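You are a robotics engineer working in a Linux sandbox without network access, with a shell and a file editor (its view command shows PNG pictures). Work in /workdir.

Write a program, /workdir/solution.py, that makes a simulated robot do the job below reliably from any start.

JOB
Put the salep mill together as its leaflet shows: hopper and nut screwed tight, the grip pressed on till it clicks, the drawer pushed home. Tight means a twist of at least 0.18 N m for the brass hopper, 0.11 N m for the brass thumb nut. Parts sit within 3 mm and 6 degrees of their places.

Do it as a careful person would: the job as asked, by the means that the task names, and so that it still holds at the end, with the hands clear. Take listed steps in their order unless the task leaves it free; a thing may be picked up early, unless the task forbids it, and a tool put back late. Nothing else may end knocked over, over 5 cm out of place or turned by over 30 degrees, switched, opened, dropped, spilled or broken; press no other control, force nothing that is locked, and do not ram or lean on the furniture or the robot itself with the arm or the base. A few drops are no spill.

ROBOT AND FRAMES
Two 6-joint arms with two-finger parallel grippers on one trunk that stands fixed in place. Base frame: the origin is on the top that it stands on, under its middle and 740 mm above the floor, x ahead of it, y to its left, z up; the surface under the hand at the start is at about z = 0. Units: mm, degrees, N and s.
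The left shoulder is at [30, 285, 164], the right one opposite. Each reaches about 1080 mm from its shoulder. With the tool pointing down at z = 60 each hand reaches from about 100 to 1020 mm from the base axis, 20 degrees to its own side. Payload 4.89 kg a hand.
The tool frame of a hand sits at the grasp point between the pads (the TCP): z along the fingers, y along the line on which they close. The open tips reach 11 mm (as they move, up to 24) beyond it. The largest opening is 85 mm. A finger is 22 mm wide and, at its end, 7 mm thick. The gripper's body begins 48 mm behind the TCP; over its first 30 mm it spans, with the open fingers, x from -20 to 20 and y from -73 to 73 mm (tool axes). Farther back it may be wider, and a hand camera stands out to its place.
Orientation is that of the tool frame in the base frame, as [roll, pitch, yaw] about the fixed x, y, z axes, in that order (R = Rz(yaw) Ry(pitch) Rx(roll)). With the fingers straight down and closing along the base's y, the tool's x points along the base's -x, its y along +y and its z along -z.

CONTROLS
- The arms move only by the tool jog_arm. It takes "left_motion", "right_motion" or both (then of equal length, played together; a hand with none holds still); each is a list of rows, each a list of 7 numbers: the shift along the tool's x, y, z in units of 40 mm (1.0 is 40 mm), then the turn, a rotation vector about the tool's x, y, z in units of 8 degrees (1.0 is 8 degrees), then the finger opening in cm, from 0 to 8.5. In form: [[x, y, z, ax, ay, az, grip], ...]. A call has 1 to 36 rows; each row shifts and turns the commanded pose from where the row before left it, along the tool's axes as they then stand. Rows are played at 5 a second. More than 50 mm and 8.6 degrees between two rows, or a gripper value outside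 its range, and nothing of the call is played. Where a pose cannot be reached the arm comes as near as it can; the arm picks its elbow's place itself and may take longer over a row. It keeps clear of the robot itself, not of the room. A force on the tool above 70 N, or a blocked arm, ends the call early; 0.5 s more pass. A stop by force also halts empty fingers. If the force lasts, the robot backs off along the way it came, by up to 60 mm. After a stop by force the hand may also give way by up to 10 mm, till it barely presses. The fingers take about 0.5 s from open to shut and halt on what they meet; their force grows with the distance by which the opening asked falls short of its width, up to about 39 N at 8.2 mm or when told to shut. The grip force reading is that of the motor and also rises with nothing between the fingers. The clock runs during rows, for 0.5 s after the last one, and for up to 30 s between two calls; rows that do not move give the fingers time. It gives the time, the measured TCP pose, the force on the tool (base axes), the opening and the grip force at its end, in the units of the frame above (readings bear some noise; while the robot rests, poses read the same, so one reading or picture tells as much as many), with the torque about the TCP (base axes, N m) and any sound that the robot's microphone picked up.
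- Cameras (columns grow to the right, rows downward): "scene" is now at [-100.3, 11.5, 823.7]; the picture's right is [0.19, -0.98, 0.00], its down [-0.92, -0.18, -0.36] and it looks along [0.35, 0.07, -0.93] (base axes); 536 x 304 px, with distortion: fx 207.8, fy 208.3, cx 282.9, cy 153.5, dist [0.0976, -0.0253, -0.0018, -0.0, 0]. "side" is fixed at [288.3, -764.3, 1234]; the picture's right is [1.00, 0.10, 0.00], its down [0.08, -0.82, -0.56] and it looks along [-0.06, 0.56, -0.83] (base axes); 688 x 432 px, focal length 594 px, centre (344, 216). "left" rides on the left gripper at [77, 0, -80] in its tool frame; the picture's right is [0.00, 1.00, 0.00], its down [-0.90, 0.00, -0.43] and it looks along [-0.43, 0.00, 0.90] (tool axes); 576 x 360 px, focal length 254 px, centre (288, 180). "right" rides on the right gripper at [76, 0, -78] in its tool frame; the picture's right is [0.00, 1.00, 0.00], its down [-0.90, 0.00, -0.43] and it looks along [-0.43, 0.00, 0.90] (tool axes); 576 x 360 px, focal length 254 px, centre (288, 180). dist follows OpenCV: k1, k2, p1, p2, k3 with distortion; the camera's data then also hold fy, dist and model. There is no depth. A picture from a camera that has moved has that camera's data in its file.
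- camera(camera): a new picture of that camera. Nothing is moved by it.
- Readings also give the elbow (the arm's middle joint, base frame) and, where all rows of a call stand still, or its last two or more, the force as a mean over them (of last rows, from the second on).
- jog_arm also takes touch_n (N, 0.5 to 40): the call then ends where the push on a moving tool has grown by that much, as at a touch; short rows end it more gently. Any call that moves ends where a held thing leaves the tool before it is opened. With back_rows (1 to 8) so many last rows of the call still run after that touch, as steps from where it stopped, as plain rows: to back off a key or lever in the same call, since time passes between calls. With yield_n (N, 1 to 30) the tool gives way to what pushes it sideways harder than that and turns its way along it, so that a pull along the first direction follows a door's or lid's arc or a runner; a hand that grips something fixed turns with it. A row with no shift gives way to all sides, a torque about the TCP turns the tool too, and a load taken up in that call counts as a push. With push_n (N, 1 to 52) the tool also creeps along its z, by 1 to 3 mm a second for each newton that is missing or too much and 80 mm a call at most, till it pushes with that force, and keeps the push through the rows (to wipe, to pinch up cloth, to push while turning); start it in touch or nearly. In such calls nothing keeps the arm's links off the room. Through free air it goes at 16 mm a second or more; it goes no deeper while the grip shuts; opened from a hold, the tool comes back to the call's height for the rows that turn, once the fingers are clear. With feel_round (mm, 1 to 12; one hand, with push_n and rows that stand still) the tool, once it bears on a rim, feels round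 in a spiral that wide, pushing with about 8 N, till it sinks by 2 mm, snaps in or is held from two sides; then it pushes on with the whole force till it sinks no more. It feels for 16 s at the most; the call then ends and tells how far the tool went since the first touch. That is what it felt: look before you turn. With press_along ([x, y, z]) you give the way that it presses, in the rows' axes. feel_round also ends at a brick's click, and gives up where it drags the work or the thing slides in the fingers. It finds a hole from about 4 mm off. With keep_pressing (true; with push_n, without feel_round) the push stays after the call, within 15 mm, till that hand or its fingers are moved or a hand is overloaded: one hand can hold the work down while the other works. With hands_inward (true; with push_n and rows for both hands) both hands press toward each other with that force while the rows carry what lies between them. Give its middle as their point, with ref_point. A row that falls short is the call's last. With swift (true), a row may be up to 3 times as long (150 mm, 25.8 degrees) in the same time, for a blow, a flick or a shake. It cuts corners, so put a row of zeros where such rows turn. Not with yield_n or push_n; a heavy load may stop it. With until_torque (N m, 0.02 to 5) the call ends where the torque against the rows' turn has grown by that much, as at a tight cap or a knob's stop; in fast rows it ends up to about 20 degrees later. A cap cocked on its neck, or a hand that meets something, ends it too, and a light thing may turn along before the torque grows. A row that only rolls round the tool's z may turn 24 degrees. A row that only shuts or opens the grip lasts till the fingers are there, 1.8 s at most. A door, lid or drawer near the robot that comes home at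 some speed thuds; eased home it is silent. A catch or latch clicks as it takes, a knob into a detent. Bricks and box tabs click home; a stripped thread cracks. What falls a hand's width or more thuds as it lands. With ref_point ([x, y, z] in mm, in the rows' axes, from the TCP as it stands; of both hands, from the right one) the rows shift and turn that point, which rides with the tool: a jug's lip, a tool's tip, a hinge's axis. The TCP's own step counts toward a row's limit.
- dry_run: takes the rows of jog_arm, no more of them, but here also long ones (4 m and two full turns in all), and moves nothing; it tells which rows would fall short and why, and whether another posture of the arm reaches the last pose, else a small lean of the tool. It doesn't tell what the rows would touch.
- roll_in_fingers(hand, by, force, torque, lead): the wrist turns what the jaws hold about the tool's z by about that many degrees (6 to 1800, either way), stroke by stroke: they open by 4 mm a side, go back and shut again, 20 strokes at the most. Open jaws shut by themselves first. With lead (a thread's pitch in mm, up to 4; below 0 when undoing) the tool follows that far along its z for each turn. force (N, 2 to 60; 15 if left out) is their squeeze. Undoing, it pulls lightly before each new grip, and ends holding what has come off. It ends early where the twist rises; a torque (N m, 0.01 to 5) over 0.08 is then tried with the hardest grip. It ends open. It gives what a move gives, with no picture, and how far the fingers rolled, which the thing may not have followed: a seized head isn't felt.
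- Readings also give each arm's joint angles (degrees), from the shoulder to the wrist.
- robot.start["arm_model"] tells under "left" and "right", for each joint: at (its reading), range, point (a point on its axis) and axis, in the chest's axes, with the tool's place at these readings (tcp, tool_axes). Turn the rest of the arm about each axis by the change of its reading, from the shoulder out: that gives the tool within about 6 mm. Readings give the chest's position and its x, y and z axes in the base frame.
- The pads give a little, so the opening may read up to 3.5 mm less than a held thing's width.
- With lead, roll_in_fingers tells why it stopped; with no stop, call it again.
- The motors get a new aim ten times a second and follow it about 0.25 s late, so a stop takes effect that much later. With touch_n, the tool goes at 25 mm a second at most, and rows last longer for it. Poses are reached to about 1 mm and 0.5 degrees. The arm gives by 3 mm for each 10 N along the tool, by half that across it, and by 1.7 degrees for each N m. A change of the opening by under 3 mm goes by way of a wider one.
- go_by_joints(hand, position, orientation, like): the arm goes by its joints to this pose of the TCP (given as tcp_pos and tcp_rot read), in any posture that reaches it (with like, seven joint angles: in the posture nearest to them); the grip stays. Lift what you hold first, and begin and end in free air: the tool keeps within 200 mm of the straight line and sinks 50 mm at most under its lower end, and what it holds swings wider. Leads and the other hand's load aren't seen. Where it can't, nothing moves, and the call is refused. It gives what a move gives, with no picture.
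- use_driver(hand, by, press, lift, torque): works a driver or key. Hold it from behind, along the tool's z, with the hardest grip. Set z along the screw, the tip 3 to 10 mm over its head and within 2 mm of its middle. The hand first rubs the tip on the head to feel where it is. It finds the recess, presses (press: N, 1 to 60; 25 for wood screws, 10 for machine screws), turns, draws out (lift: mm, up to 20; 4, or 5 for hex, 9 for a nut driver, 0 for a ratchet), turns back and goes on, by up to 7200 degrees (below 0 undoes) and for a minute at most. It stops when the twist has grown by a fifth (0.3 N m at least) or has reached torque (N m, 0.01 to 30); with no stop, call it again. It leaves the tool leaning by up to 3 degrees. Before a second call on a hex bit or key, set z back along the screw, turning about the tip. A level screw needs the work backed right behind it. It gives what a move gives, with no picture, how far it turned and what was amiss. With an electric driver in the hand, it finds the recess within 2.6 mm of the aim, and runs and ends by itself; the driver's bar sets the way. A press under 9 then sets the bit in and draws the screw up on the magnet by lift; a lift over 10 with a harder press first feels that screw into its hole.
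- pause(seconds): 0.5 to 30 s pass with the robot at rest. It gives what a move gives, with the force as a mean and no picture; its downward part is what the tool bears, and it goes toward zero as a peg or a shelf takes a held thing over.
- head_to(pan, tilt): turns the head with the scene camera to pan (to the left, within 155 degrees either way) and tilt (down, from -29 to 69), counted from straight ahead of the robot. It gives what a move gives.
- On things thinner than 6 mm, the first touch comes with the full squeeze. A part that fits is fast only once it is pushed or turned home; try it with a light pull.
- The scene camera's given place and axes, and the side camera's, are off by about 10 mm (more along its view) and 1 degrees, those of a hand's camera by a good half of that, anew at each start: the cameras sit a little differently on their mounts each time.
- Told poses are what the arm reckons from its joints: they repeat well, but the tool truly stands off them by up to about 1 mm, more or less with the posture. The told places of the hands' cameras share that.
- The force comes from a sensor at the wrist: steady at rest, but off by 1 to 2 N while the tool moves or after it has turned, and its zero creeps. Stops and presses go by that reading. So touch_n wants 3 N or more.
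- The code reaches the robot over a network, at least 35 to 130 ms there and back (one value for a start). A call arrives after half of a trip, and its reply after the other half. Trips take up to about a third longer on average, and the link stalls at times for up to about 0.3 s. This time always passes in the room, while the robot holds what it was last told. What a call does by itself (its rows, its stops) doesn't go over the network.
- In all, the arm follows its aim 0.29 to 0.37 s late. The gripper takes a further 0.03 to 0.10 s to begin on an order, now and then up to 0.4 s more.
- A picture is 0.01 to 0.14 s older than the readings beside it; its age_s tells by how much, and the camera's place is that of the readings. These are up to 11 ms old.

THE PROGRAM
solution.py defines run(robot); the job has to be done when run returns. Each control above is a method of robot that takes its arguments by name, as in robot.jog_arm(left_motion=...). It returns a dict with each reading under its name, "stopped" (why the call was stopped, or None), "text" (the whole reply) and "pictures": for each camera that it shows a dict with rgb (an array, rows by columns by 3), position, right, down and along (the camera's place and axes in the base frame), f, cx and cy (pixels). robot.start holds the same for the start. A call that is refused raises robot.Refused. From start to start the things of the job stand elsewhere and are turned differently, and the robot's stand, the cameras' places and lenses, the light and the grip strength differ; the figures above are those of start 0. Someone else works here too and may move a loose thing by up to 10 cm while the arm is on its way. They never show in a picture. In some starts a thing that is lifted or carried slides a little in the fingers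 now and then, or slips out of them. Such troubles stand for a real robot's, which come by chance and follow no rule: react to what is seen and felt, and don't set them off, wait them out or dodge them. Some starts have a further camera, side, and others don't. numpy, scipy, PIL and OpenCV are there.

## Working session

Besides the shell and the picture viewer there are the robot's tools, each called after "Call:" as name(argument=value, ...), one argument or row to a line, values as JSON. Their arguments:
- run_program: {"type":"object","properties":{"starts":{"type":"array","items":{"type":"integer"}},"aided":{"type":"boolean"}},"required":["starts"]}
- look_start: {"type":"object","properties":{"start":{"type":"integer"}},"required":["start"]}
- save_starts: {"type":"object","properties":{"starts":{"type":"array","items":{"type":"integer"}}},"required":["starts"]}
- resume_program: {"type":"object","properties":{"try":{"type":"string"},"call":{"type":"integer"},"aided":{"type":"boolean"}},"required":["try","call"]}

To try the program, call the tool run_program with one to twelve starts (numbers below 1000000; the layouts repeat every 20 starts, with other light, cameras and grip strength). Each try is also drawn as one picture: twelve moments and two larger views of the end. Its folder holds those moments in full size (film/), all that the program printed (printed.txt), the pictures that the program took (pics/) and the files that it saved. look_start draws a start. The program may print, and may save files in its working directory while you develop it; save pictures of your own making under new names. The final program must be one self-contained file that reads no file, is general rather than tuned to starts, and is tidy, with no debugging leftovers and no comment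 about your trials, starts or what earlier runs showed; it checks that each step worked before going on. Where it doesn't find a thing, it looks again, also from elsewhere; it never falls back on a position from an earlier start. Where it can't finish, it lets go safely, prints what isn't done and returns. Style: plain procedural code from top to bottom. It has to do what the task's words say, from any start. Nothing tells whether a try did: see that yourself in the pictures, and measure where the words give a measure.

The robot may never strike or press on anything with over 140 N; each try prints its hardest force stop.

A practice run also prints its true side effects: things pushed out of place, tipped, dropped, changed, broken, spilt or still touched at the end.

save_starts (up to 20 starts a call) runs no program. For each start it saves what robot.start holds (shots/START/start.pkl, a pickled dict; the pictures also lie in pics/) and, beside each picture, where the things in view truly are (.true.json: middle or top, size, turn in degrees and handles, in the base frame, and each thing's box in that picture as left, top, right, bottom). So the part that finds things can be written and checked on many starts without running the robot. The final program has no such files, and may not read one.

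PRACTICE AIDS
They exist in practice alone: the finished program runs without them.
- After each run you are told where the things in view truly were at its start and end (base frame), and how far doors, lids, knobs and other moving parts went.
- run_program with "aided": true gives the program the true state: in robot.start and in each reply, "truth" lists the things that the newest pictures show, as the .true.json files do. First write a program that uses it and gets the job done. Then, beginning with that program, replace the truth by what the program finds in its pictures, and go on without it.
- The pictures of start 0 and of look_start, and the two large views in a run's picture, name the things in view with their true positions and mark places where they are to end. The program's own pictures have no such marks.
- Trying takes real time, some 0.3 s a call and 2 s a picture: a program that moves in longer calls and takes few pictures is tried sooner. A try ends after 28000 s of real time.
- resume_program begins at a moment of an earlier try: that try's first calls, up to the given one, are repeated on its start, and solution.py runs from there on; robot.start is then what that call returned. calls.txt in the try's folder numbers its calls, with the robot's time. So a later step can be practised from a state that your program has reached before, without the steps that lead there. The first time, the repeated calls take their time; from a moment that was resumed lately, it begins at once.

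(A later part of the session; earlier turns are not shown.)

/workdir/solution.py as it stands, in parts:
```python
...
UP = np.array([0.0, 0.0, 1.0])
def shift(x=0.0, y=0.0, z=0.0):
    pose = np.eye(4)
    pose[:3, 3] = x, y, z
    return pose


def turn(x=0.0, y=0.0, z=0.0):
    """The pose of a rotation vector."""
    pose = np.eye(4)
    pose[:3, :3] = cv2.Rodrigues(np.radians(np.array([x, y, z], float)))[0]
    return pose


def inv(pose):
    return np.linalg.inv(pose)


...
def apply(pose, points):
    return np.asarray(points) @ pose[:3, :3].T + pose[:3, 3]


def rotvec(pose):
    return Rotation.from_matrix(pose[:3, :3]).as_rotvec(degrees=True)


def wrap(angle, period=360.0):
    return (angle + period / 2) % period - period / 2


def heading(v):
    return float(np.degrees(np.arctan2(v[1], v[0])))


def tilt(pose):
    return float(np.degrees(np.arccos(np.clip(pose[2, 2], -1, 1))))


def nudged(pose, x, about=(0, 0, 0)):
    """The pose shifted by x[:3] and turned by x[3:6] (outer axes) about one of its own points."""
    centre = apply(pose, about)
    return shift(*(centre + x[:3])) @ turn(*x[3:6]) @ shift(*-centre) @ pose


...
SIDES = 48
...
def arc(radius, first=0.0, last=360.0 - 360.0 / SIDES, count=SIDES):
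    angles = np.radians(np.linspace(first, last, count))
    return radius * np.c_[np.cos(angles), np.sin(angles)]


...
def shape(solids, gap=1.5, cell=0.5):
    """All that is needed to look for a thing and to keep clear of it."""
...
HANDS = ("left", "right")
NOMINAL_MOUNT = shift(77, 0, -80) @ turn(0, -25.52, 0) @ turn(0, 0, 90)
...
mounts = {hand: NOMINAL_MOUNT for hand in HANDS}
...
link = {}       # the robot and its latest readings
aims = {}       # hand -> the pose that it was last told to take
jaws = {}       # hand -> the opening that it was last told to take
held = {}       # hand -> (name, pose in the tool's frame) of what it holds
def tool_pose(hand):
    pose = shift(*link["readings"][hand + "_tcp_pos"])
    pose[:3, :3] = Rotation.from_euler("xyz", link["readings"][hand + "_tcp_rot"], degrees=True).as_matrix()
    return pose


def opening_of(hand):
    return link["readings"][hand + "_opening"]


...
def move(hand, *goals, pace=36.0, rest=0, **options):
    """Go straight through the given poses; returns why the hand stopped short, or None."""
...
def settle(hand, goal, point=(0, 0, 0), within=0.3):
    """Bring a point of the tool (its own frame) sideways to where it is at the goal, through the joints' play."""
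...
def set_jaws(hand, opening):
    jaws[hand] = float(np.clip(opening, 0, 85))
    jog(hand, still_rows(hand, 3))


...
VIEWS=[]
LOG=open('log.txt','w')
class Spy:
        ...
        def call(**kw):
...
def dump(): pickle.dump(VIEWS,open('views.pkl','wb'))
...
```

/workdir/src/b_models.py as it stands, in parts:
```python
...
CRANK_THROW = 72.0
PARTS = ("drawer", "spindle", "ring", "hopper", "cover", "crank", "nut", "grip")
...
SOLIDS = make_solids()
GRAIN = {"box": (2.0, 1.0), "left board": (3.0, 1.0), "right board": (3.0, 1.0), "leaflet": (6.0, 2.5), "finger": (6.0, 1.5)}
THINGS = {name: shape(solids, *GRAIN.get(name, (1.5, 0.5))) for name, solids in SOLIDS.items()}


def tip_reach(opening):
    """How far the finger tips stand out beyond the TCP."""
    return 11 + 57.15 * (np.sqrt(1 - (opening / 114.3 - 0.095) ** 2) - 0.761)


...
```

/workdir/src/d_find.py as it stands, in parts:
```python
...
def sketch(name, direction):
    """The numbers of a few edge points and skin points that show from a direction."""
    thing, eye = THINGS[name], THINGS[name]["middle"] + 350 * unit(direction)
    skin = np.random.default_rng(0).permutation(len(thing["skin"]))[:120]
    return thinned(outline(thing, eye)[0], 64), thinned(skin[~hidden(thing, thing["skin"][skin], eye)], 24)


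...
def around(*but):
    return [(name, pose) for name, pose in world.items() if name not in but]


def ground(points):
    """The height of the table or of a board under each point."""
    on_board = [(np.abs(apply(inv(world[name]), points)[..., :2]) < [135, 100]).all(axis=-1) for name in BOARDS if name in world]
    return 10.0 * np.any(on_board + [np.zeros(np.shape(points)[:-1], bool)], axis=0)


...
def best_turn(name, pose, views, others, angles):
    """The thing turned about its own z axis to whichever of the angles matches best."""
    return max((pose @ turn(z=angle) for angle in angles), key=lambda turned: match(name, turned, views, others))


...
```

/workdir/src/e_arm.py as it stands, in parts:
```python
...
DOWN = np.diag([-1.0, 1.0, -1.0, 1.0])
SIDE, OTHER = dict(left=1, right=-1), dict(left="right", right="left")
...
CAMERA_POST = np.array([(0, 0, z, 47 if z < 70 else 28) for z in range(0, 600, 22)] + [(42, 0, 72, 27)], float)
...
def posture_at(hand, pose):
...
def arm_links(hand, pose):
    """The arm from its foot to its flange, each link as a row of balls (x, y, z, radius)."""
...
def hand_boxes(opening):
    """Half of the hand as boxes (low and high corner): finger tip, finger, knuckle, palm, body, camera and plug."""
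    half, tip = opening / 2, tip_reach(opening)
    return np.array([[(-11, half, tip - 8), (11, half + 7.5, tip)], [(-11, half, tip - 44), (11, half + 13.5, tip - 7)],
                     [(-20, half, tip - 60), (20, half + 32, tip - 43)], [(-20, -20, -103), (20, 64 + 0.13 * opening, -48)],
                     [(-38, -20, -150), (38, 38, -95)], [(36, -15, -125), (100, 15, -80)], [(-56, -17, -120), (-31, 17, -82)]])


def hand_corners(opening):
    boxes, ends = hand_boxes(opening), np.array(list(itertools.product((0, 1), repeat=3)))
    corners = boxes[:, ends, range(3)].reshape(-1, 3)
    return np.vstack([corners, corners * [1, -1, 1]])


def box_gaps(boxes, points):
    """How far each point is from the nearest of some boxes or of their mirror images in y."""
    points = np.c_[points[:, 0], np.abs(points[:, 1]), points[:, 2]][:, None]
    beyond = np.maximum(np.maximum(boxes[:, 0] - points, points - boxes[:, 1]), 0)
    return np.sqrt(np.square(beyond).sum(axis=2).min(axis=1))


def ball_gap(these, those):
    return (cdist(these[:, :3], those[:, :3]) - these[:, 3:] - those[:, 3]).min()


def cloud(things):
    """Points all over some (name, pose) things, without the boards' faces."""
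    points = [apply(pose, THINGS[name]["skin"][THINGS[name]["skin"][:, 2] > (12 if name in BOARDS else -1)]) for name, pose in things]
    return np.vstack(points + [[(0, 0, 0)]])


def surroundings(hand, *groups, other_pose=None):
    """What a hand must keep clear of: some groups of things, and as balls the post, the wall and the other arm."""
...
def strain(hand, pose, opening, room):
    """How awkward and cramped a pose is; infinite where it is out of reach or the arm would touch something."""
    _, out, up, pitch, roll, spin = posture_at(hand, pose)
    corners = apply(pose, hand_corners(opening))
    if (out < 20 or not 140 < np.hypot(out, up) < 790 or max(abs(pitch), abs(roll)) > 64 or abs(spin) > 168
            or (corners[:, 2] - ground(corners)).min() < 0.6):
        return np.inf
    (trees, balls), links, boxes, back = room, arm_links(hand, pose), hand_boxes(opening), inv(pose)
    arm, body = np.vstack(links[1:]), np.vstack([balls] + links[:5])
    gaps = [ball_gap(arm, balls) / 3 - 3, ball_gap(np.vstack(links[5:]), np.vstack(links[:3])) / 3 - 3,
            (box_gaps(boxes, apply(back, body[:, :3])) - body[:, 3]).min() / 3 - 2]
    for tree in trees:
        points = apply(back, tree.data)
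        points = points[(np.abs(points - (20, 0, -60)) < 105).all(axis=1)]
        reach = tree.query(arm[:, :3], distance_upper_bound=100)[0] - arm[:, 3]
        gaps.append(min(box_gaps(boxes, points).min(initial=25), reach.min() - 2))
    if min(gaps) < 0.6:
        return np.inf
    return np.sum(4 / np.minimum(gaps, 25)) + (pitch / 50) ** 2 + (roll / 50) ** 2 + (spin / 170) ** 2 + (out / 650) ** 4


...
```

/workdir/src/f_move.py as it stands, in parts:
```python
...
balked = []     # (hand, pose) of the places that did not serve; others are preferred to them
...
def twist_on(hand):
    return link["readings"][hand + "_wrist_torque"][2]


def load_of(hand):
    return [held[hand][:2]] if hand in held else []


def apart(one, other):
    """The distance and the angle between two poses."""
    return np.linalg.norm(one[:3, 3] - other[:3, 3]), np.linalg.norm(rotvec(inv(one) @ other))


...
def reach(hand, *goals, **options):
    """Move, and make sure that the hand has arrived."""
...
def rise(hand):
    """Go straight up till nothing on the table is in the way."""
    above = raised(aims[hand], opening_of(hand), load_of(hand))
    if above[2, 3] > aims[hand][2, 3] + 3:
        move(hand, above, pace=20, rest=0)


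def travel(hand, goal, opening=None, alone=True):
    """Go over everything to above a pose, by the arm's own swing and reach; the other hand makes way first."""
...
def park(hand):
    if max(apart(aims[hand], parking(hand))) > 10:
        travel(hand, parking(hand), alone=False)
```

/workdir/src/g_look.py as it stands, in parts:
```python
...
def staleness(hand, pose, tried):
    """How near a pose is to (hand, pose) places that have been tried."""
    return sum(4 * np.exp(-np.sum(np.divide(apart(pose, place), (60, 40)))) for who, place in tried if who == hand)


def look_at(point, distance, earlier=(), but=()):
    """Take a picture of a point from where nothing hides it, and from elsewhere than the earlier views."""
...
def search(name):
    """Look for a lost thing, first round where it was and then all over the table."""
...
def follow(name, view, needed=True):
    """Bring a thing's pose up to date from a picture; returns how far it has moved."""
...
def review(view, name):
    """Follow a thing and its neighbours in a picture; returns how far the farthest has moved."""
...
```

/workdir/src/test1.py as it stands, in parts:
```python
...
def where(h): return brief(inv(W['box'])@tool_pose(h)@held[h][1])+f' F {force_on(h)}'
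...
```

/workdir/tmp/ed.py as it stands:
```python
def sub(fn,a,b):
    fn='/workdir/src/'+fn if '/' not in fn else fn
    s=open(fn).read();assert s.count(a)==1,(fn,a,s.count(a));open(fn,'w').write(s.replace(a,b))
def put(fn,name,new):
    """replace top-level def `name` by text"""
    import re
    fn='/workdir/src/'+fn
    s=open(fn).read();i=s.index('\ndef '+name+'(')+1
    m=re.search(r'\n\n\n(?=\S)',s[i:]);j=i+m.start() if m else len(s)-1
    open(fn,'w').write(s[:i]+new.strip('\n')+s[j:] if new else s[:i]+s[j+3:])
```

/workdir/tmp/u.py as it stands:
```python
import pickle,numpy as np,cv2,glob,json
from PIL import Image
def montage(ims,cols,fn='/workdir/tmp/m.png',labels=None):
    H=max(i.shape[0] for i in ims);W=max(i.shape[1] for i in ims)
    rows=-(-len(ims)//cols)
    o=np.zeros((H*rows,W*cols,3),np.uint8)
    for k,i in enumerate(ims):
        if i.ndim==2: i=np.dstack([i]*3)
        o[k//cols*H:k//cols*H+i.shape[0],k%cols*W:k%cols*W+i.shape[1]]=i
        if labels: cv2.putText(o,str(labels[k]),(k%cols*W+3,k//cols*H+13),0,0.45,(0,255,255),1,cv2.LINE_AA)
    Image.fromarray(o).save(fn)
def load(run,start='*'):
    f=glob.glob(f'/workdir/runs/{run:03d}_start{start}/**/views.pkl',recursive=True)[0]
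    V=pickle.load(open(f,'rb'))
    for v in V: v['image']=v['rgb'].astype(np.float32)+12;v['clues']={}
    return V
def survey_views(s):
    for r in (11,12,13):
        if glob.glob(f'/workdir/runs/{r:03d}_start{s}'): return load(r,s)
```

```bash
cd /workdir && cat > src/h_plan.py <<'E'


# ---------------------------------------------------------------- choosing grips and places

SLACK = 10.0    # how much wider than a thing the fingers open
YAWS = range(0, 360, 15)
PITCHES = (0, 12, -12, 25, -25, 38, -38, 50, -50, 90, -90, 125, -125)
GRIPS = dict(   # the point between the pads, the width there, the hand's yaws, how far the tips may reach past it, dislike
    box=[((0, 0, 76), 48.5, YAWS, (4,), 0)],
    drawer=[((0, -26, 24), 57, (270,), (10, 4), 0), ((0, -26, 24), 57, (90,), (10, 4), 0.7),
            ((0, 0, 24), 57, (90, 270), (10,), 0.5), ((0, 26, 24), 57, (90, 270), (10,), 1)],
    spindle=[((0, 0, 66), 12, YAWS, (8,), 0), ((0, 0, 48), 12, YAWS, (3, 0), 0.5)],
    ring=[((0, 0, 16), 39.2, YAWS, (8, 2), 0)],
    hopper=[((0, 0, 42), 57.8, YAWS, (10,), 0)],
    cover=[((0, 0, 17.3), 20, YAWS, (3.6, 0), 0), ((0, 0, 8), 58, YAWS, (5, 1), 1.5)],
    crank=[((-1, 0, 4.5), 22.1, (0, 15, 165, 180, 195, 345), (2.9,), 0), ((28, 0, 4.8), 11.4, (0, 180), (3.2, 0), 2),
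           ((48, 0, 4.8), 11.4, (0, 180), (3.2, 0), 4)],
    nut=[((0, 0, 8.6), 25.7, YAWS, (4.6, 1), 0)],
    grip=[((0, 0, 19), 23.7, YAWS, (8, 2), 0)])


@functools.lru_cache(maxsize=None)
def grasps_of(name):
    """(dislike, the tool's pose in the thing's frame, width) for each grip that touches it with the pads alone."""
    grasps = []
    for point, width, yaws, depths, dislike in GRIPS[name]:
        for yaw, pitch, depth in itertools.product(yaws, PITCHES, depths):
            grasp = shift(*point) @ turn(z=yaw) @ turn(y=pitch) @ DOWN @ shift(z=depth - tip_reach(width))
            if box_gaps(hand_boxes(width + 3), apply(inv(grasp), THINGS[name]["point"])).min() > 0.4:
                grasps.append((dislike + abs(pitch - 3) / 25 + 0.2 * (depths[0] - depth), grasp, width))
    return sorted(grasps, key=lambda grasp: grasp[0])


def judge(hand, *groups, other_pose=None):
    """A function that gives the worst strain on a way of tool poses that is entered from above."""
    room, known = surroundings(hand, *groups, other_pose=other_pose), {}

    def cost(way, opening):
        worst = 0.0
        for pose in way + [shift(z=110) @ way[0]]:
            key = np.rint(50 * pose + 0.123).tobytes(), opening
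            if worst < np.inf and key not in known:
                known[key] = strain(hand, pose, opening, room) + staleness(hand, pose, balked)
            worst = max(worst, known.get(key, np.inf))
        return worst

    return cost


def best_way(cost, ways, grasp, opening):
    """The cost and the number of the easiest of a thing's ways, when it is held by a grasp."""
    return min((cost([pose @ grasp for pose in way], opening), k) for k, way in enumerate(ways))


def choose_grasp(name, ways):
    """The best (hand, grasp, width) for taking a thing and leading it along one of the ways, or None."""
    best, lowest = None, np.inf
    for hand in HANDS if ways else ():
        taking, leading = judge(hand, around(name), [(name, world[name])]), judge(hand, around(name))
        for dislike, grasp, width in grasps_of(name):
            tool = world[name] @ grasp
            if dislike + 2 < lowest and abs(tool[2, 1]) < 0.35:
                cost = dislike + 3 * abs(tool[2, 1]) + taking([tool], width + SLACK)
                if cost + 1 < lowest:
                    cost += best_way(leading, ways, grasp, width + SLACK)[0]
                    best, lowest = ((hand, grasp, width), cost) if cost < lowest else (best, lowest)
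    return best


def choose_way(hand, ways):
    """The number of the best way for what the hand holds, or None."""
    _, in_hand, width = held[hand]
    cost, number = best_way(judge(hand, around()), ways, inv(in_hand), width + SLACK) if ways else (np.inf, None)
    return number if cost < np.inf else None


def at_box(ways):
    return [[world["box"] @ pose for pose in way] for way in ways]


def lane_gap(box, points):
    """How near some points come to the room that the drawer and the hand need before the box."""
    lane = np.array([[(-31, 0, 21), (31, 56, 60)], [(-48, 0, 34), (48, 40, 80)], [(-74, 0, 78), (74, 50, 130)]])
    return box_gaps(lane, apply(inv(box @ shift(y=-110)), points))


def free_places(name, pose, lean):
    """Ways to put a thing down, in a given lean, at a few free and level spots not far from a pose."""
    thing, spots = THINGS[name], np.mgrid[180:460:20, -340:341:20, 0:1].reshape(3, -1).T.astype(float)
    rim = spots[:, None] + np.c_[arc(np.ptp(thing["point"], axis=0)[:2].max() / 2 + 8), np.zeros(SIDES)]
    spots = spots[np.ptp(ground(rim), axis=1) == 0]
    room = cKDTree(cloud(around(name))[:, :2]).query(spots[:, :2])[0]
    if "drawer" not in mill:
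        room = np.minimum(room, lane_gap(world["box"], spots + 80 * UP) + 25)
    cost = (np.linalg.norm(spots - pose[:3, 3], axis=1) + np.abs(spots[:, 0] - 320)
            - 8 * np.minimum(room - np.ptp(thing["point"], axis=0)[:2].max() / 2, 50))
    chosen = [spots[cost.argmin()]]
    chosen.append(spots[np.where(np.linalg.norm(spots - chosen[0], axis=1) > 100, cost, np.inf).argmin()])
    stances = [turn(z=yaw) @ turn(y=lean) @ turn(z=spin) @ shift(*-thing["middle"]) for yaw in YAWS for spin in (YAWS[::2] if lean else [0])]
    return [[shift(*spot + (ground(spot) - apply(stance, thing["point"])[:, 2].min()) * UP) @ stance]
            for spot in chosen for stance in stances]


def roomier_places():
    """Ways to shift the box, the shortest first, after which its drawer's lane is clear of all that stays put."""
    box, fixed = world["box"], cloud([(name, world[name]) for name in BOARDS + ("leaflet",)])
    others, foot = cloud(around("box")), np.array([[(-70, 0, 0), (70, 70, 90)]])
    rim = THINGS["box"]["point"][THINGS["box"]["point"][:, 2] < 1] * 1.06
    moves = sorted(itertools.product(range(-96, 97, 8), range(-96, 97, 8), range(-88, 89, 8)),
                   key=lambda m: max(np.hypot(*m[:2]) / 50, abs(m[2]) / 30) + 0.002 * np.abs(m).sum())
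    for x, y, yaw in moves:
        way = [nudged(box, share * np.array([x, y, 0, 0, 0, yaw])) for share in (1, 0.5)]
        if (lane_gap(way[0], CAMERA_POST[:, :3]) > CAMERA_POST[:, 3]).all() and lane_gap(way[0], fixed).min() > 5 + 3 * any((x, y, yaw)):
            if not any((x, y, yaw)) or all(ground(apply(pose, rim)).max() == 0
                                           and box_gaps(foot, apply(inv(pose), others)).min() > 5 for pose in way):
                yield way
E
cat > src/i_skills.py <<'E'


# ---------------------------------------------------------------- taking and putting down

def come_down(hand, goal):
    """Lower the hand to a pose, feeling for the last of the way."""
    if aims[hand][2, 3] > goal[2, 3] + 50:
        reach(hand, shift(z=aims[hand][2, 3] - goal[2, 3] - 5) @ goal, shift(z=40) @ goal, rest=0)
    reach(hand, shift(z=0.8 * (aims[hand][2, 3] - goal[2, 3])) @ goal, goal, pace=5, touch_n=6)


def take(name, hand, grasp, width):
    """Shut the hand on a thing, having looked twice that it is still there."""
    travel(hand, world[name] @ grasp, width + SLACK)
    if review(look(hand), name) > 12:
        raise Setback(f"the {name} or a thing near it has moved")
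    goal = world[name] @ grasp
    clear = apply(world[name], THINGS[name]["point"])[:, 2].max() - apply(goal, hand_corners(width))[:, 2].min() + 15
    reach(hand, shift(z=max(clear, 35)) @ goal)
    if follow(name, look(hand)) > 12:
        raise Setback(f"the {name} has moved")
    come_down(hand, world[name] @ grasp)
    in_hand = inv(tool_pose(hand)) @ world[name]
    set_jaws(hand, 0)
    if not -4.5 < opening_of(hand) - width < 2.5:
        balked.append((hand, aims[hand]))
        raise Setback(f"the fingers missed the {name}")
    return in_hand


def pick(name, choice):
    hand, grasp, width = choice
    held[hand] = name, take(name, hand, grasp, width), width
    del world[name]
    move(hand, shift(z=45) @ aims[hand])
    check_load(hand, look(hand))
    return hand


def check_load(hand, view):
    """Measure how the load sits in the fingers, where it may have slid or tipped between the pads."""
    name, in_hand, width = held[hand]
    own = [dict(view, tool=np.eye(4), held=[])]
    pose, score = fit(name, in_hand, own, [0.7, 0.7, 0.4, 0.5, 0.7, 1], (4, 3, 2, 2))
    slides = [(0, 0, 0)] + [(x, z, angle) for x in (-5, 0, 5) for z in (0, 6) for angle in (-12, 0, 12)] * bool(score < FOUND)
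    slid, better = max((fit(name, shift(x, 0, z + 15) @ turn(y=angle) @ shift(z=-15) @ in_hand, own, [5, 0.7, 5, 0.5, 10, 1],
                            (10, 7, 5, 3, 2, 2)) for x, z, angle in slides), key=lambda found: found[1])
    held[hand] = name, slid if better > score + 0.05 else pose, width
    if max(score, better) < 0.6 * FOUND:
        raise Setback(f"the {name} sits askew in the fingers")


def let_go(hand):
    """Open the fingers and rise clear."""
    if hand in held:
        name, in_hand, _ = held.pop(hand)
        world[name] = tool_pose(hand) @ in_hand
    if jaws[hand] == 0 and opening_of(hand) > 3:
        set_jaws(hand, opening_of(hand) + SLACK)
    rise(hand)


def put_down(hand):
    """Set the load down at a free spot, as upright as the grip allows."""
    name, in_hand, _ = held[hand]
    for lean in LEANS:
        ways = free_places(name, aims[hand], lean)
        number = choose_way(hand, ways)
        if number is not None:
            goal = ways[number][0] @ inv(in_hand)
            travel(hand, goal)
            reach(hand, shift(z=30) @ goal, rest=0)
            if not move(hand, shift(z=5) @ goal, pace=4, rest=0, touch_n=5):
                move(hand, shift(z=-2) @ goal, pace=1.5, touch_n=4)
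            return let_go(hand)
    raise Setback(f"there is no place to put the {name} down")


def set_aside(name):
    """Move a part to a free spot; returns whether it could be taken."""
    for lean in LEANS:
        choice = choose_grasp(name, free_places(name, world[name], lean))
        if choice:
            put_down(pick(name, choice))
            return True
    return False


def fetch(name, ways):
    """Bring a part to above the start of one of its ways (in the box's frame). Returns the hand and that way."""
    for _ in range(4):
        for missing in [thing for thing in ("box", name) if thing in lost]:
            search(missing)
        choice = choose_grasp(name, at_box(ways))
        if choice:
            break
        neighbours = sorted((part for part in PARTS if part in world and part not in lost),
                            key=lambda part: apart(world[part], world[name])[0])
        any(set_aside(part) for part in neighbours[:3])
    else:
        raise Setback(f"no grip on the {name} lets it be fitted")
    hand = pick(name, choice)
    for _ in range(3):
        number = choose_way(hand, at_box(ways))
        if number is None:
            break
        travel(hand, world["box"] @ ways[number][0] @ inv(held[hand][1]))
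        view = look(hand)
        check_load(hand, view)
        if review(dict(view, held=load_of(hand)), "box") < 12:
            return hand, ways[number]
    raise Setback(f"the {name} can't be brought to its place as it is held")


# ---------------------------------------------------------------- fitting the parts

LEANS = (0, 30, 60, 90)
SEATS = dict(drawer=shift(0, -5, 22), spindle=shift(z=58.6), ring=shift(z=70), hopper=shift(z=70), cover=shift(z=118.9),
             crank=shift(z=143.5), nut=shift(z=152), grip=shift(CRANK_THROW, 0, 151.5))
DROPS = dict(   # heights over its seat: where a part is about to meet its close fit, and where the hand leaves it
    spindle=(15, 0), ring=(13, 2.5), hopper=(14, 4.4), cover=(22, 0), crank=(24, 0), nut=(17, 6.8), grip=(21, 0))
THREADS = dict(  # pitch, twist that ends the running down, final twist, and how far the arm leans on the part meanwhile
    hopper=(2.0, 0.07, 0.28, 4.5), nut=(1.0, 0.18, 0.16, 0.0))


def add_to_mill(name, seat):
    """Make a fitted part a piece of the box's shape."""
    world.pop(name, None)
    mill[name] = seat
    solids = [dict(solid, pose=place @ solid["pose"]) for part, place in mill.items() for solid in SOLIDS[part]]
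    THINGS["box"] = shape(SOLIDS["box"] + solids, *GRAIN["box"])
    sketch.cache_clear()


def sight_box(view):
    """The box's pose as closely as one picture tells it, with the arm's own small errors taken in."""
    follow("box", view)
    return fit("box", world["box"], [view], [2, 2, 0.7, 0.15, 0.15, 2], (3, 2, 2), around("box"))[0]


def sight_part(name, expected, view, box):
    """A part's pose in the box's frame as a picture shows it near where it is expected, and how well that fits."""
    others = [("bare box", box)] + [(part, box @ place) for part, place in mill.items() if part != name]
    spread = [4, 4, 0.5, 0.5, 0.5, 4] if name == "drawer" else [0.7, 0.7, 3, 2, 2, 4]
    pose, score = fit(name, box @ expected, [view], spread, (6, 4, 3, 2, 2), others)
    return inv(box) @ pose, score


def work_at_box(ways, opening, hands=HANDS, other_pose=None):
    """Bring an empty hand down to the start of the easiest of some tool ways (box's frame). Returns the hand and way."""
    if "box" in lost:
        search("box")
    (cost, number), hand = min((best_way(judge(hand, around("box"), [("box", world["box"])], other_pose=other_pose),
                                         at_box(ways), np.eye(4), opening), hand) for hand in hands)
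    if cost == np.inf:
        raise Setback("there is no room for the hand at the box")
    travel(hand, world["box"] @ ways[number][0], opening, alone=other_pose is None)
    if review(look(hand), "box") > 6:
        raise Setback("the box or a thing near it has moved")
    come_down(hand, world["box"] @ ways[number][0])
    return hand, ways[number]


def make_room():
    """Clear the lane before the box: shift the box if it faces something that stays put, and move parts aside."""
    for way in itertools.islice(roomier_places(), 10):
        if max(apart(way[0], world["box"])) < 1:
            break
        choice = choose_grasp("box", [way])
        if choice:
            hand, in_hand = choice[0], take("box", *choice)
            lift = shift(z=2.5)
            reach(hand, lift @ aims[hand], lift @ way[0] @ inv(in_hand), way[0] @ inv(in_hand), pace=4)
            world["box"] = way[0]
            let_go(hand)
            follow("box", look(hand))
            break
    for name, pose in around("box", "drawer", "leaflet", *BOARDS):
        if lane_gap(world["box"], cloud([(name, pose)])).min() < 3:
            if name in lost:
                search(name)
            set_aside(name)


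def slide_drawer_in():
    make_room()
    hand, (outside, inside) = fetch("drawer", [[shift(0, out, 2) @ SEATS["drawer"] for out in (-98, -46)]])
    come_down(hand, world["box"] @ outside @ inv(held[hand][1]))
    view = look(hand)
    check_load(hand, view)
    if follow("box", view) > 6:
        raise Setback("the box has moved")
    outside, goal = (world["box"] @ pose @ inv(held[hand][1]) for pose in (outside, inside))
    move(hand, outside, goal, pace=4, touch_n=5)
    if apart(tool_pose(hand), goal)[0] > 6:
        move(hand, outside, pace=6)
        raise Setback("the drawer caught on the box")
    let_go(hand)
    add_to_mill("drawer", shift(z=-2) @ inside)


def drawer_is_home(views):
    """Measure how far the drawer stands out."""
    box = sight_box(views[-1])
    pose, score = max((sight_part("drawer", shift(y=-out) @ SEATS["drawer"], views[-1], box) for out in range(0, 60, 5)),
                      key=lambda found: found[1])
    if score < 0.6 * FOUND:
        raise Setback("the drawer is not to be seen in the box")
    if apart(pose, mill["drawer"])[0] > 1.5:
        add_to_mill("drawer", pose)
    return apart(pose, SEATS["drawer"])[0] < 2.2


def push_drawer_home():
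    knob = SEATS["drawer"] @ shift(0, -62, 11)
    out = SEATS["drawer"][1, 3] - mill["drawer"][1, 3]
    ways = [[shift(y=-gap) @ knob @ turn(x=lean) @ shift(y=-half) @ turn(z=yaw) @ DOWN @ shift(z=-tip_reach(0)) for gap in (out + 8, 2)]
            for lean in (0, 20, 35) for yaw, half in ((90, 11), (270, 11), (0, 13), (180, 13))]
    add_to_mill("drawer", SEATS["drawer"])
    hand, (_, end) = work_at_box(ways, 0)
    move(hand, world["box"] @ shift(y=-5) @ end, pace=4, rest=0, touch_n=5)
    move(hand, world["box"] @ shift(y=7) @ end, pace=1.5, touch_n=4)
    move(hand, world["box"] @ shift(y=-8) @ end, rest=0)
    rise(hand)
    if not drawer_is_home([look(hand)]):
        raise Setback("the drawer is not home yet")


def check_drawer():
    if "box" in lost:
        search("box")
    if not drawer_is_home(look_at(apply(world["box"], (0, -70, 39)), 220)):
        push_drawer_home()


def height_over(hand, seat):
    return (inv(seat) @ tool_pose(hand) @ held[hand][1])[2, 3]


def press(hand, force, *goals, **options):
    """Bear down with a force, standing still or going through some poses."""
    move(hand, *goals, rest=1 if goals else 5, push_n=force, press_along=(-aims[hand][2, :3]).tolist(), **options)
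    aims[hand] = tool_pose(hand)


def turn_till_it_drops(hand, seat, depth, strokes):
    """Bear lightly on the load and turn it to and fro about its own axis till it sinks to a depth."""
    for stroke in strokes:
        if height_over(hand, seat) < depth:
            return
        in_hand = held[hand][1]
        press(hand, 4, *(aims[hand] @ in_hand @ turn(z=angle) @ inv(in_hand) for angle in np.linspace(0, stroke, 9)[1:]))


def insert(name):
    """Lower a part into its seat from above, feeling for the fit where it catches."""
    entry, rest = DROPS[name]
    seat = SEATS[name] if name != "grip" else turn(z=heading(mill["crank"][:, 0])) @ SEATS[name]
    sweep = (0, 70) if name == "crank" else (0,)
    hand, way = fetch(name, [[shift(z=rest) @ seat @ turn(z=yaw + extra) for extra in sweep]
                             for yaw in ((0, 180) if name == "ring" else YAWS)])
    seat, above = shift(z=-rest) @ way[0], shift(z=entry)
    come_down(hand, above @ world["box"] @ seat @ inv(held[hand][1]))
    view, before = look(hand), world["box"]
    check_load(hand, view)
    box = sight_box(view)
    if apart(box, before)[0] > 4:
        raise Setback("the box has moved")
    if name == "grip":
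        seat[:2, 3] = apply(sight_part("crank", mill["crank"], view, box)[0], (CRANK_THROW, 0, 20))[:2]
    goal, link["heard"] = box @ seat @ inv(held[hand][1]), []
    move(hand, above @ goal)
    settle(hand, above @ goal, held[hand][1][:3, 3])
    move(hand, shift(z=rest - 1.5) @ goal, pace=1.5, touch_n=5)
    if height_over(hand, box @ seat) > rest + (11 if name == "crank" else 2):
        press(hand, 8, feel_round=3)
    turn_till_it_drops(hand, box @ seat, rest + 2, dict(crank=[14] * 5 + [-14] * 5, ring=[12, -12, -12]).get(name, []))
    if name != "ring":
        press(hand, 8)
    if not -3.5 < height_over(hand, box @ seat) - rest < 2:
        balked.append((hand, aims[hand]))
        raise Setback(f"the {name} did not sink into its seat")
    let_go(hand)
    view = look(hand)
    pose, score = sight_part(name, shift(z=-rest * (name == "ring")) @ inv(box) @ world[name], view, sight_box(view))
    off = inv(seat) @ pose
    if score < 0.6 * FOUND or np.hypot(*off[:2, 3]) > 3 or off[2, 3] > 2.5 + rest * (name in THREADS) or tilt(off) > 6:
        lost[name] = world[name][:3, 3]
        raise Setback(f"the {name} does not sit in its seat")
    add_to_mill(name, shift(z=rest * (name in THREADS)) @ seat @ turn(z=heading(off[:, 0])))


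def axis_ways(name, angles):
    """Ways for the hand to grip a fitted part from straight above and turn it clockwise by some angles."""
    (_, _, height), width, _, depths, _ = GRIPS[name][0]
    grip = shift(z=mill[name][2, 3] + height - depths[0] + tip_reach(width))
    return [[grip @ turn(z=yaw - angle) @ DOWN for angle in angles] for yaw in YAWS], width + SLACK


def twist_tight(hand, torque, lean):
    """Grip what lies between the fingers and turn it in small steps; returns whether it stood up to the torque."""
    set_jaws(hand, 0)
    move(hand, shift(z=-lean) @ aims[hand], pace=2, rest=2)
    idle, twists = twist_on(hand), []
    while len(twists) < 25 and min(twists[-2:], default=0) < torque:
        move(hand, aims[hand] @ turn(z=1 if max(twists, default=0) > 0.7 * torque else 2), rest=2)
        twists.append(twist_on(hand) - idle)
    move(hand, shift(z=lean) @ aims[hand], rest=0)
    set_jaws(hand, opening_of(hand) + SLACK)
    return sorted(twists)[-2:][0] > 0.85 * torque


def screw_tight(name, hands=HANDS, other_pose=None):
    """Run a part down its thread and tighten it."""
    pitch, snug, tight, lean = THREADS[name]
    hand, way = work_at_box(*axis_ways(name, (0, -40, 55, 110)), hands, other_pose)
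    start = world["box"] @ way[0]
    lowest = start[2, 3] - (mill[name][2, 3] - SEATS[name][2, 3])
    set_jaws(hand, 0)
    if abs(opening_of(hand) - GRIPS[name][0][1]) > 4.5:
        raise Setback(f"the fingers missed the {name}")
    press(hand, 5)
    for _ in range(6):
        stopped = call("roll_in_fingers", hand=hand, by=860, force=10, torque=snug, lead=pitch)
        aims[hand], jaws[hand] = tool_pose(hand), opening_of(hand)
        if stopped and "twist" not in stopped:
            raise Setback(f"turning the {name} failed: {stopped}")
        start[:3, 3] = *aims[hand][:2, 3], max(aims[hand][2, 3], lowest)
        reach(hand, start)
        if stopped and twist_tight(hand, tight, lean):
            break
    else:
        raise Setback(f"the {name} does not come tight")
    rise(hand)
    view = look(hand)
    add_to_mill(name, SEATS[name])
    pose, score = sight_part(name, SEATS[name], view, sight_box(view))
    if score < 0.6 * FOUND or apart(pose, SEATS[name])[0] > 3:
        raise Setback(f"the {name} is tight but not down in its seat")
    return hand


def tighten_nut():
    """Stand one hand's fingers in the crank's way, so that the spindle can't turn along, and screw the nut tight."""
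    stops = [[turn(z=side + yaw - heading(world["box"][:, 0])) @ shift(CRANK_THROW, 0, 147) @ turn(y=55) @ DOWN
              @ turn(z=180) @ shift(z=6 - tip_reach(0))] for side in (90, -90) for yaw in range(-60, 61, 15)]
    holder, _ = work_at_box(stops, 0)
    park(screw_tight("nut", [OTHER[holder]], aims[holder]))
    move(holder, aims[holder] @ shift(z=-35))


def sight_crank(view):
    """Measure where the crank points; returns that as an angle from the box's x axis."""
    box = sight_box(view)
    pose = best_turn("crank", box @ SEATS["crank"] @ turn(y=1.5), [view], [("nut", box @ mill["nut"])], range(0, 360, 2))
    pose, score = sight_part("crank", inv(box) @ pose, view, box)
    if score < 0.6 * FOUND:
        balked.append((view["hand"], view["tool"]))
        raise Setback("the crank is not to be seen")
    add_to_mill("crank", SEATS["crank"] @ turn(z=heading(pose[:, 0])) @ turn(y=1.5))
    return heading(pose[:, 0])


def swing_crank():
    """Turn the spindle forward, by its nut, till the crank points to the side as on the leaflet."""
    if "box" in lost:
        search("box")
    view = look_at(apply(world["box"], (0, 0, 150)), 220, but=["box"])[0]
    for _ in range(4):
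        angle = (sight_crank(view) + 20) % 360 - 20
        if abs(angle) < 3:
            return
        hand, way = work_at_box(*axis_ways("nut", np.linspace(0, min(angle, 270), 4)))
        set_jaws(hand, 0)
        move(hand, *(world["box"] @ pose for pose in way[1:]))
        let_go(hand)
        view = look(hand)
    sight_crank(view)
E
cat > src/j_run.py <<'E'


# ---------------------------------------------------------------- the job

STEPS = [("find the parts", take_stock), ("slide the drawer in", slide_drawer_in), ("push the drawer home", push_drawer_home),
         ("stand the spindle in the box", insert, "spindle"), ("seat the ring burr", insert, "ring"),
         ("set the hopper on", insert, "hopper"), ("screw the hopper tight", screw_tight, "hopper"),
         ("put the cover on", insert, "cover"), ("put the crank on", insert, "crank"), ("set the nut on", insert, "nut"),
         ("screw the nut tight", tighten_nut), ("turn the crank to the side", swing_crank),
         ("press the grip on", insert, "grip"), ("see that the drawer is still home", check_drawer)]
TRIES = 8


def clear_hands():
    """Get both hands up and empty; where both are at the mill, the upper one leaves first."""
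    upper, lower = sorted(HANDS, key=lambda hand: -aims[hand][2, 3])
    for hand in (upper, lower):
        if hand in held:
            rise(hand)
        else:
            let_go(hand)
        park(upper)
    for hand in list(held):
        if "box" in lost:
            search("box")
        put_down(hand)


def attempt(robot, step, *arguments):
    """Do a step, starting afresh after each setback; returns whether it got done."""
    for count in range(TRIES):
        try:
            if count:
                clear_hands()
            step(*arguments)
            balked.clear()
            return True
        except (Setback, robot.Refused) as trouble:
            print(f"Setback: {trouble}.")
    return False


def run(robot):
    link.update(robot=robot, readings=robot.start, heard=[])
    for hand in HANDS:
        aims[hand], jaws[hand] = tool_pose(hand), min(opening_of(hand), 85)
        move(hand, shift(z=max(0, 340 - aims[hand][2, 3])) @ aims[hand], pace=30, rest=0)
    left = list(STEPS)
    while left and attempt(robot, *left[0][1:]):
        left.pop(0)
    attempt(robot, clear_hands)
    for hand in HANDS:
        attempt(robot, park, hand)
    print("Not done: " + "; ".join(step[0] for step in left) + "." if left else "The mill is put together.")
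E
python - <<'E'
exec(open('/workdir/tmp/ed.py').read())
sub('b_models.py','for name, solids in SOLIDS.items()}\n','for name, solids in SOLIDS.items()}\nTHINGS["bare box"] = THINGS["box"]\n')
sub('e_arm.py',"(corners[:, 2] - ground(corners)).min() < 0.6)","(corners[:, 2] - ground(corners)).min() < 1.4)")
E
cat > src/dev.py <<'E'


# ================================================================ development only
import pickle,time,traceback
NAMES={'box':'mill box','spindle':'burr spindle','ring':'ring burr','hopper':'brass hopper','cover':'hopper cover','nut':'brass thumb nut','grip':'wooden grip','crank':'mill crank','drawer':'powder drawer'}
CENTRE={'box':(0,0,40),'spindle':(0,0,53),'ring':(0,0,10),'hopper':(0,0,27.5),'cover':(0,0,11),'nut':(0,0,10.25),'grip':(0,0,16.25),'crank':(35,0,12.5),'drawer':(0,-9,17)}
TRUTH={};VIEWS=[];STATES={};LOG=open('log.txt','w')
def say(*a): print('#',*a,file=LOG,flush=True)
def brief(T): return 'None' if T is None else f'{np.round(T[:3,3],1).tolist()} y{heading(T[:3,0]):.1f} t{tilt(T):.1f}'
def err(n,P):
    t=TRUTH.get(NAMES.get(n))
    return '' if not t or P is None else f" ERR {np.round(apply(P,CENTRE[n])-t['centre'],1).tolist()} true y{t['yaw']} t{t['tilt']}"
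class Spy:
    def __init__(self,robot):
        self.robot=robot;self.start=robot.start;self.Refused=robot.Refused;self.n=0;self.t=0;self.note(robot.start)
    def note(self,r):
        for t in r.get('truth') or []:
            o=TRUTH.get(t['name']);TRUTH[t['name']]=t
            n=[k for k in world if NAMES.get(k)==t['name']]
            if o and n and np.linalg.norm(np.subtract(o['centre'],t['centre']))>8 and np.linalg.norm(apply(world[n[0]],CENTRE[n[0]])-t['centre'])>8: say('TRULY MOVED',t['name'],o['centre'],o['yaw'],t['centre'],t['yaw'],t['tilt'])
    def __getattr__(self,name):
        def f(**kw):
            self.n+=1
            r=getattr(self.robot,name)(**kw);self.t=r.get('time_s') or self.t
            h=kw.get('hand') or ('left' if 'left_motion' in kw else 'right')
            opts=' '.join(f'{k[:5]}={len(v) if k.endswith("motion") else v}' for k,v in kw.items() if k!='press_along')
            extra=[l[:110] for l in r['text'].split('\n') if not l.startswith(('left_','right_','left joints','right joints','chest','head','time_s','taken'))]
            print(self.n,name[:4],opts,self.t,*[r.get(h+k,'') for k in('_tcp_pos','_tcp_rot','_ft_force','_wrist_torque','_opening','_finger_force')],(extra or '') if name!='camera' else f'view {len(VIEWS)}',file=LOG,flush=True)
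            self.note(r)
            if name=='camera': self.pic=r
            return r
        return f
def spy_on(name,text):
    inner=globals()[name]
    def outer(*a,**k):
        t=time.process_time();r=inner(*a,**k);t=time.process_time()-t;say(name,text(r,*a),f'({t:.0f}s)' if t>3 else '');return r
    globals()[name]=outer
_look,_attempt,_run=look,attempt,run
def look(hand):
    v=_look(hand)
    VIEWS.append({**{k:x for k,x in v.items() if k not in('image','clues')},'rgb':link['robot'].pic['pictures'][hand]['rgb'],'truth':dict(TRUTH),'call':link['robot'].n,'mounts':dict(mounts),'world':dict(world),'mill':dict(mill),'by':[f.name for f in traceback.extract_stack()[-4:-1]]})
    return v
def attempt(robot,step,*a):
    say('STEP',step.__name__,*a,'call',robot.n,'t',robot.t)
    STATES[robot.n]=pickle.dumps(dict(step=(step.__name__,)+a,world=world,mill=mill,lost=lost,mounts=mounts,aims=aims,jaws=jaws,held=held))
    return _attempt(robot,step,*a)
class Setback(Exception):
    def __init__(self,m): super().__init__(m);say('SETBACK',m)
LAST={}
_refine=refine
def refine(n,g,v):
    r=_refine(n,g,v);LAST.setdefault(n,[]).append(round(float(r[1]),2));return r
_fit=fit
def fit(n,*a,**k):
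    r=_fit(n,*a,**k);LAST['fit']=LAST.get('fit',[])[-1:]+[round(float(r[1]),2)];return r
_check=check_load
def check_load(h,v):
    b=held[h][1]
    try: _check(h,v)
    finally: d=held[h][1];say('load',held[h][0],LAST['fit'],(d-b)[:3,3].round(1).tolist(),rotvec(d@inv(b)).round(1).tolist(),err(held[h][0],v['tool']@d))
spy_on('spot',lambda r,n,*a:(LAST.pop(n,0),f'{n} {brief(r[0])} {r[1]:.2f}'+err(n,r[0]))[1])
spy_on('follow',lambda r,n,*a:f'{n} {LAST.pop(n,0)} d{r:.1f} {brief(world[n])}'+err(n,world[n]))
spy_on('fit_mount',lambda r,h,*a:f'{h} {(inv(NOMINAL_MOUNT)@mounts[h])[:3,3].round(1)} {r[1].round(2)}')
spy_on('face_front',lambda r,*a:brief(world['box'])+err('box',world['box']))
spy_on('choose_grasp',lambda r,n,*a:f'{n} '+(f'{r[0]} {brief(r[1])} {posture_at(r[0],world[n]@r[1]).round()}' if r else 'None'))
spy_on('height_over',lambda r,h,s:brief(inv(s)@tool_pose(h)@held[h][1]))
spy_on('sight_box',lambda r,*a:brief(r)+f" {LAST['fit'][-1]}")
spy_on('sight_part',lambda r,n,*a:f'{n} {brief(r[0])} {r[1]:.2f}')
spy_on('twist_tight',lambda r,*a:r)
def report():
    T=TRUTH
    if len(T)<9: return
    B=shift(*T['mill box']['centre'])@turn(z=T['mill box']['yaw'])@shift(z=-40);o=[]
    for n in PARTS:
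        t=T[NAMES[n]];S=turn(z=T['mill crank']['yaw']-T['mill box']['yaw'])@SEATS[n] if n in('crank','grip') else SEATS[n]
        o.append(f"{n[:3]} {np.linalg.norm(apply(B@S,CENTRE[n])-t['centre']):.1f}/{t['tilt']}")
    say('REPORT',*o,'crank dir',wrap(T['mill crank']['yaw']-T['mill box']['yaw']))
def run(robot):
    robot=Spy(robot)
    try:
        if RESUME is None: return _run(robot)
        S=pickle.loads(RESUME);link.update(robot=robot,readings=robot.start,heard=[])
        for k in('world','lost','mounts','aims','jaws','held'): globals()[k].update(S[k])
        for n,p in S['mill'].items(): add_to_mill(n,p)
        for st in STEPS[[(s[1].__name__,)+s[2:] for s in STEPS].index(S['step']):][:COUNT]:
            if not attempt(robot,*st[1:]): break
    except Exception: say(traceback.format_exc());print(traceback.format_exc()[-600:])
    finally: report();say('cpu',time.process_time());pickle.dump(VIEWS,open('views.pkl','wb'));pickle.dump(STATES,open('states.pkl','wb'))
E
cat > build.py <<'E'
import glob,sys,pickle
s=''.join(open(f).read() for f in sorted(glob.glob('/workdir/src/[a-k]_*.py')))
a=sys.argv[1:]
if a[:1]!=['final']:
    s+=open('/workdir/src/dev.py').read()
    if len(a)>=2:
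        S=pickle.load(open(glob.glob(f'/workdir/runs/{a[0]}/**/states.pkl',recursive=True)[0],'rb'))
        s+=f'RESUME={S[int(a[1])]!r}\nCOUNT={int(a[2]) if len(a)>2 else 99}\n'
    else: s+='RESUME=None\n'+(a[0]+'\n' if a else '')
open('/workdir/solution.py','w').write(s);compile(s,'solution.py','exec')
E
python build.py; wc solution.py; python -m pyflakes solution.py 2>&1 | head
```

```text
 1683 10434 84124 solution.py
python3.13: No module named pyflakes
```

```bash
cd /workdir && cat > tmp/mock.py <<'E'
exec(open('/workdir/tmp/lib.py').read())
import time
S={}
class R:
    Refused=KeyboardInterrupt
    def rd(self,stopped=None):
        r=dict(stopped=stopped,text='heard: snap')
        for h in HANDS: r.update({h+'_tcp_pos':S[h][:3,3],h+'_tcp_rot':Rotation.from_matrix(S[h][:3,:3]).as_euler('xyz',degrees=True),h+'_opening':S[h+'o'],h+'_wrist_torque':[0,0,0],h+'_ft_force':[0,0,0]})
        return r
    def jog_arm(self,**k):
        for h in HANDS:
            for r in k.get(h+'_motion',[]):
                assert np.linalg.norm(r[:3])<=1.25 and (np.linalg.norm(r[3:6])<=8.6/8 or (np.abs(r[:5]).max()<1e-9 and abs(r[5])<=3)) and 0<=r[6]<=8.5,r
                S[h]=S[h]@shift(*np.multiply(r[:3],40))@turn(*np.multiply(r[3:6],8));S['t']+=max(.2,('touch_n' in k)*np.linalg.norm(r[:3])*40/25)
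                if r[6]>0: S[h+'o']=r[6]*10
                elif S[h+'j']>0: S[h+'o']=max(0,S[h+'o']-SLACK) if not any(r[:6]) else 0
                S[h+'j']=r[6]
                q=posture_at(h,S[h])
                if abs(q[5])>172: S['w'].add('spin')
                g=ball_gap(np.vstack(arm_links(h,S[h])+[np.c_[apply(S[h],hand_corners(30)),np.zeros(112)]]),np.vstack(arm_links(OTHER[h],S[OTHER[h]])+[np.c_[apply(S[OTHER[h]],hand_corners(30)),np.zeros(112)]]));S['g']=min(S['g'],g)
        S['t']+=.65;return self.rd()
    def roll_in_fingers(self,hand,**k): S[hand+'o']+=13;S[hand+'j']=1;return self.rd('twist')
def look(h): return dict(hand=h,tool=S[h])
def follow(*a,**k): return 0
review=check_load=follow
def sight_box(v): return world['box']
def sight_part(n,e,v,b): return e,1-abs(e[1,3])/1000
def twist_tight(*a): return True
def sight_crank(v):
    a=heading(mill['crank'][:,0]);add_to_mill('crank',SEATS['crank']);return a
_c=choose_grasp
def choose_grasp(n,w):
    t=time.time();r=_c(n,w);print(n[:3],r and f'{r[0][0]}{180-tilt(r[1]):.0f}',*([f'({time.time()-t:.0f}s)']*(time.time()-t>3)),end=' ');return r
for s in map(int,sys.argv[1:]):
    d=pickle.load(open(f'/workdir/shots/{s}/start.pkl','rb'));r=R();r.start=d
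    world.clear();mill.clear();held.clear();THINGS['box']=THINGS['bare box'];world.update(pickle.load(open(f'/workdir/tmp/world{s}.pkl','rb')));world['leaflet'][2,3]=0;B=world['box']
    if s==3: world['spindle']=shift(197,367,10)
    if s==5: world['nut']=shift(535,-157,0)
    S.update(t=0,g=999,w=set())
    for h in HANDS: S[h]=shift(*d[h+'_tcp_pos'])@DOWN;S[h+'o']=85;S[h+'j']=8.5
    STEPS[0]=('',lambda:0);TRIES=2;t=time.time();print(s,end=': ')
    run(r);print(f"   sim {S['t']:.0f}s cpu {time.time()-t:.0f}s armgap {S['g']:.0f}",S['w'] or '',np.round(apart(B,world['box'])),flush=True)
E
export OMP_NUM_THREADS=1 OPENBLAS_NUM_THREADS=1; timeout 550 python tmp/mock.py 0 1 2 3 4 5 6 7 8 9 > tmp/o1 2>&1 & timeout 550 python tmp/mock.py 10 11 12 13 14 15 16 17 18 19 > tmp/o2 2>&1; wait; cat tmp/o1 tmp/o2 | cut -c1-250
```

```text
0: dra r12 spi l0 rin l25 (4s) hop l0 cov r12 (3s) cra r0 nut r0 gri r0 The mill is put together.
   sim 323s cpu 22s armgap 11  [0. 0.]
1: box l0 dra l0 spi l0 rin l25 hop l0 cov r0 cra r0 nut r0 gri r0 The mill is put together.
   sim 328s cpu 16s armgap 38  [49. 24.]
2: dra l0 spi l0 rin l25 hop l0 cov r0 cra r0 nut r0 gri l0 The mill is put together.
   sim 339s cpu 12s armgap 50  [0. 0.]
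3: dra l12 spi l25 rin l25 hop l0 cov r0 cra r0 nut r0 gri l0 The mill is put together.
   sim 292s cpu 13s armgap 38  [0. 0.]
4: hop l0 dra l38 spi l0 rin l25 hop l0 cov r0 cra r0 nut r25 gri r0 The mill is put together.
   sim 341s cpu 14s armgap 44  [0. 0.]
5: hop l0 dra l0 spi l0 rin l25 (3s) hop l0 cov r0 cra r0 nut r0 gri r0 The mill is put together.
   sim 338s cpu 14s armgap 37  [0. 0.]
6: dra l0 spi l0 rin l50 hop l0 cov r0 cra r0 nut r0 gri r0 The mill is put together.
   sim 318s cpu 11s armgap 37 {'spin'} [0. 0.]
7: cov l0 dra l0 spi l0 rin l25 hop l0 cov l0 cra r0 nut l0 gri r0 The mill is put together.
   sim 346s cpu 14s armgap 38  [0. 0.]
8: dra l12 spi l0 rin l25 hop l0 cov r0 cra r0 nut l0 gri r0 The mill is put together.
   sim 328s cpu 15s armgap 37  [0. 0.]
9: dra l0 spi l0 rin l25 hop l0 cov r0 cra r0 nut l0 gri r0 The mill is put together.
   sim 330s cpu 13s armgap 38  [0. 0.]
10: cra l0 dra None dra l25 dra l0 spi l0 rin l25 (4s) hop l0 cov r0 (3s) cra l0 nut r0 gri r0 The mill is put together.
   sim 374s cpu 22s armgap 37  [0. 0.]
11: dra None dra None dra None dra None dra None hop l12 dra None dra None dra None dra None dra None hop l0 dra None dra None dra None dra None dra None hop l0 dra None dra None dra None dra None dra None hop l0 Setback: no grip on the drawer lets i
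dra None dra None dra None dra None dra None hop l0 dra None dra None dra None dra None dra None hop l0 dra None dra None dra None dra None dra None hop l0 dra None dra None dra None dra None dra None hop l0 Setback: no grip on the drawer lets it be 
Not done: slide the drawer in; push the drawer home; stand the spindle in the box; seat the ring burr; set the hopper on; screw the hopper tight; put the cover on; put the crank on; set the nut on; screw the nut tight; turn the crank to the side; pre
   sim 176s cpu 14s armgap 341  [0. 0.]
12: dra l0 spi None spi None spi l90 spi l38 rin l25 hop l0 cov r0 cra r12 nut r0 gri r0 The mill is put together.
   sim 359s cpu 18s armgap 38 {'spin'} [0. 0.]
13: dra l0 spi l0 rin l25 hop l0 cov r0 cra r0 nut r12 gri None gri None gri r90 gri r25 The mill is put together.
   sim 361s cpu 15s armgap 43  [0. 0.]
14: dra l12 spi l0 rin l25 hop l0 cov r0 cra l0 nut r0 gri r0 The mill is put together.
   sim 324s cpu 13s armgap 37  [0. 0.]
15: box l0 dra l12 spi l0 rin l25 hop l0 cov r0 cra r0 nut r0 gri l0 The mill is put together.
   sim 359s cpu 14s armgap 38  [16.  0.]
16: dra l12 spi l0 rin l25 hop l0 cov r0 cra l0 nut r0 gri r50 The mill is put together.
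   sim 334s cpu 14s armgap 37  [0. 0.]
17: hop l0 dra l0 spi l0 rin l25 hop l0 cov r0 cra r0 nut r12 gri r0 The mill is put together.
   sim 347s cpu 14s armgap 38 {'spin'} [0. 0.]
18: spi l0 dra l12 spi l0 rin l25 hop l0 cov l0 cra l0 nut r0 gri r0 The mill is put together.
   sim 339s cpu 17s armgap 37  [0. 0.]
19: dra l0 spi l0 rin l25 hop l0 cov r0 cra r0 nut r0 gri r0 The mill is put together.
   sim 311s cpu 12s armgap 37  [0. 0.]
```

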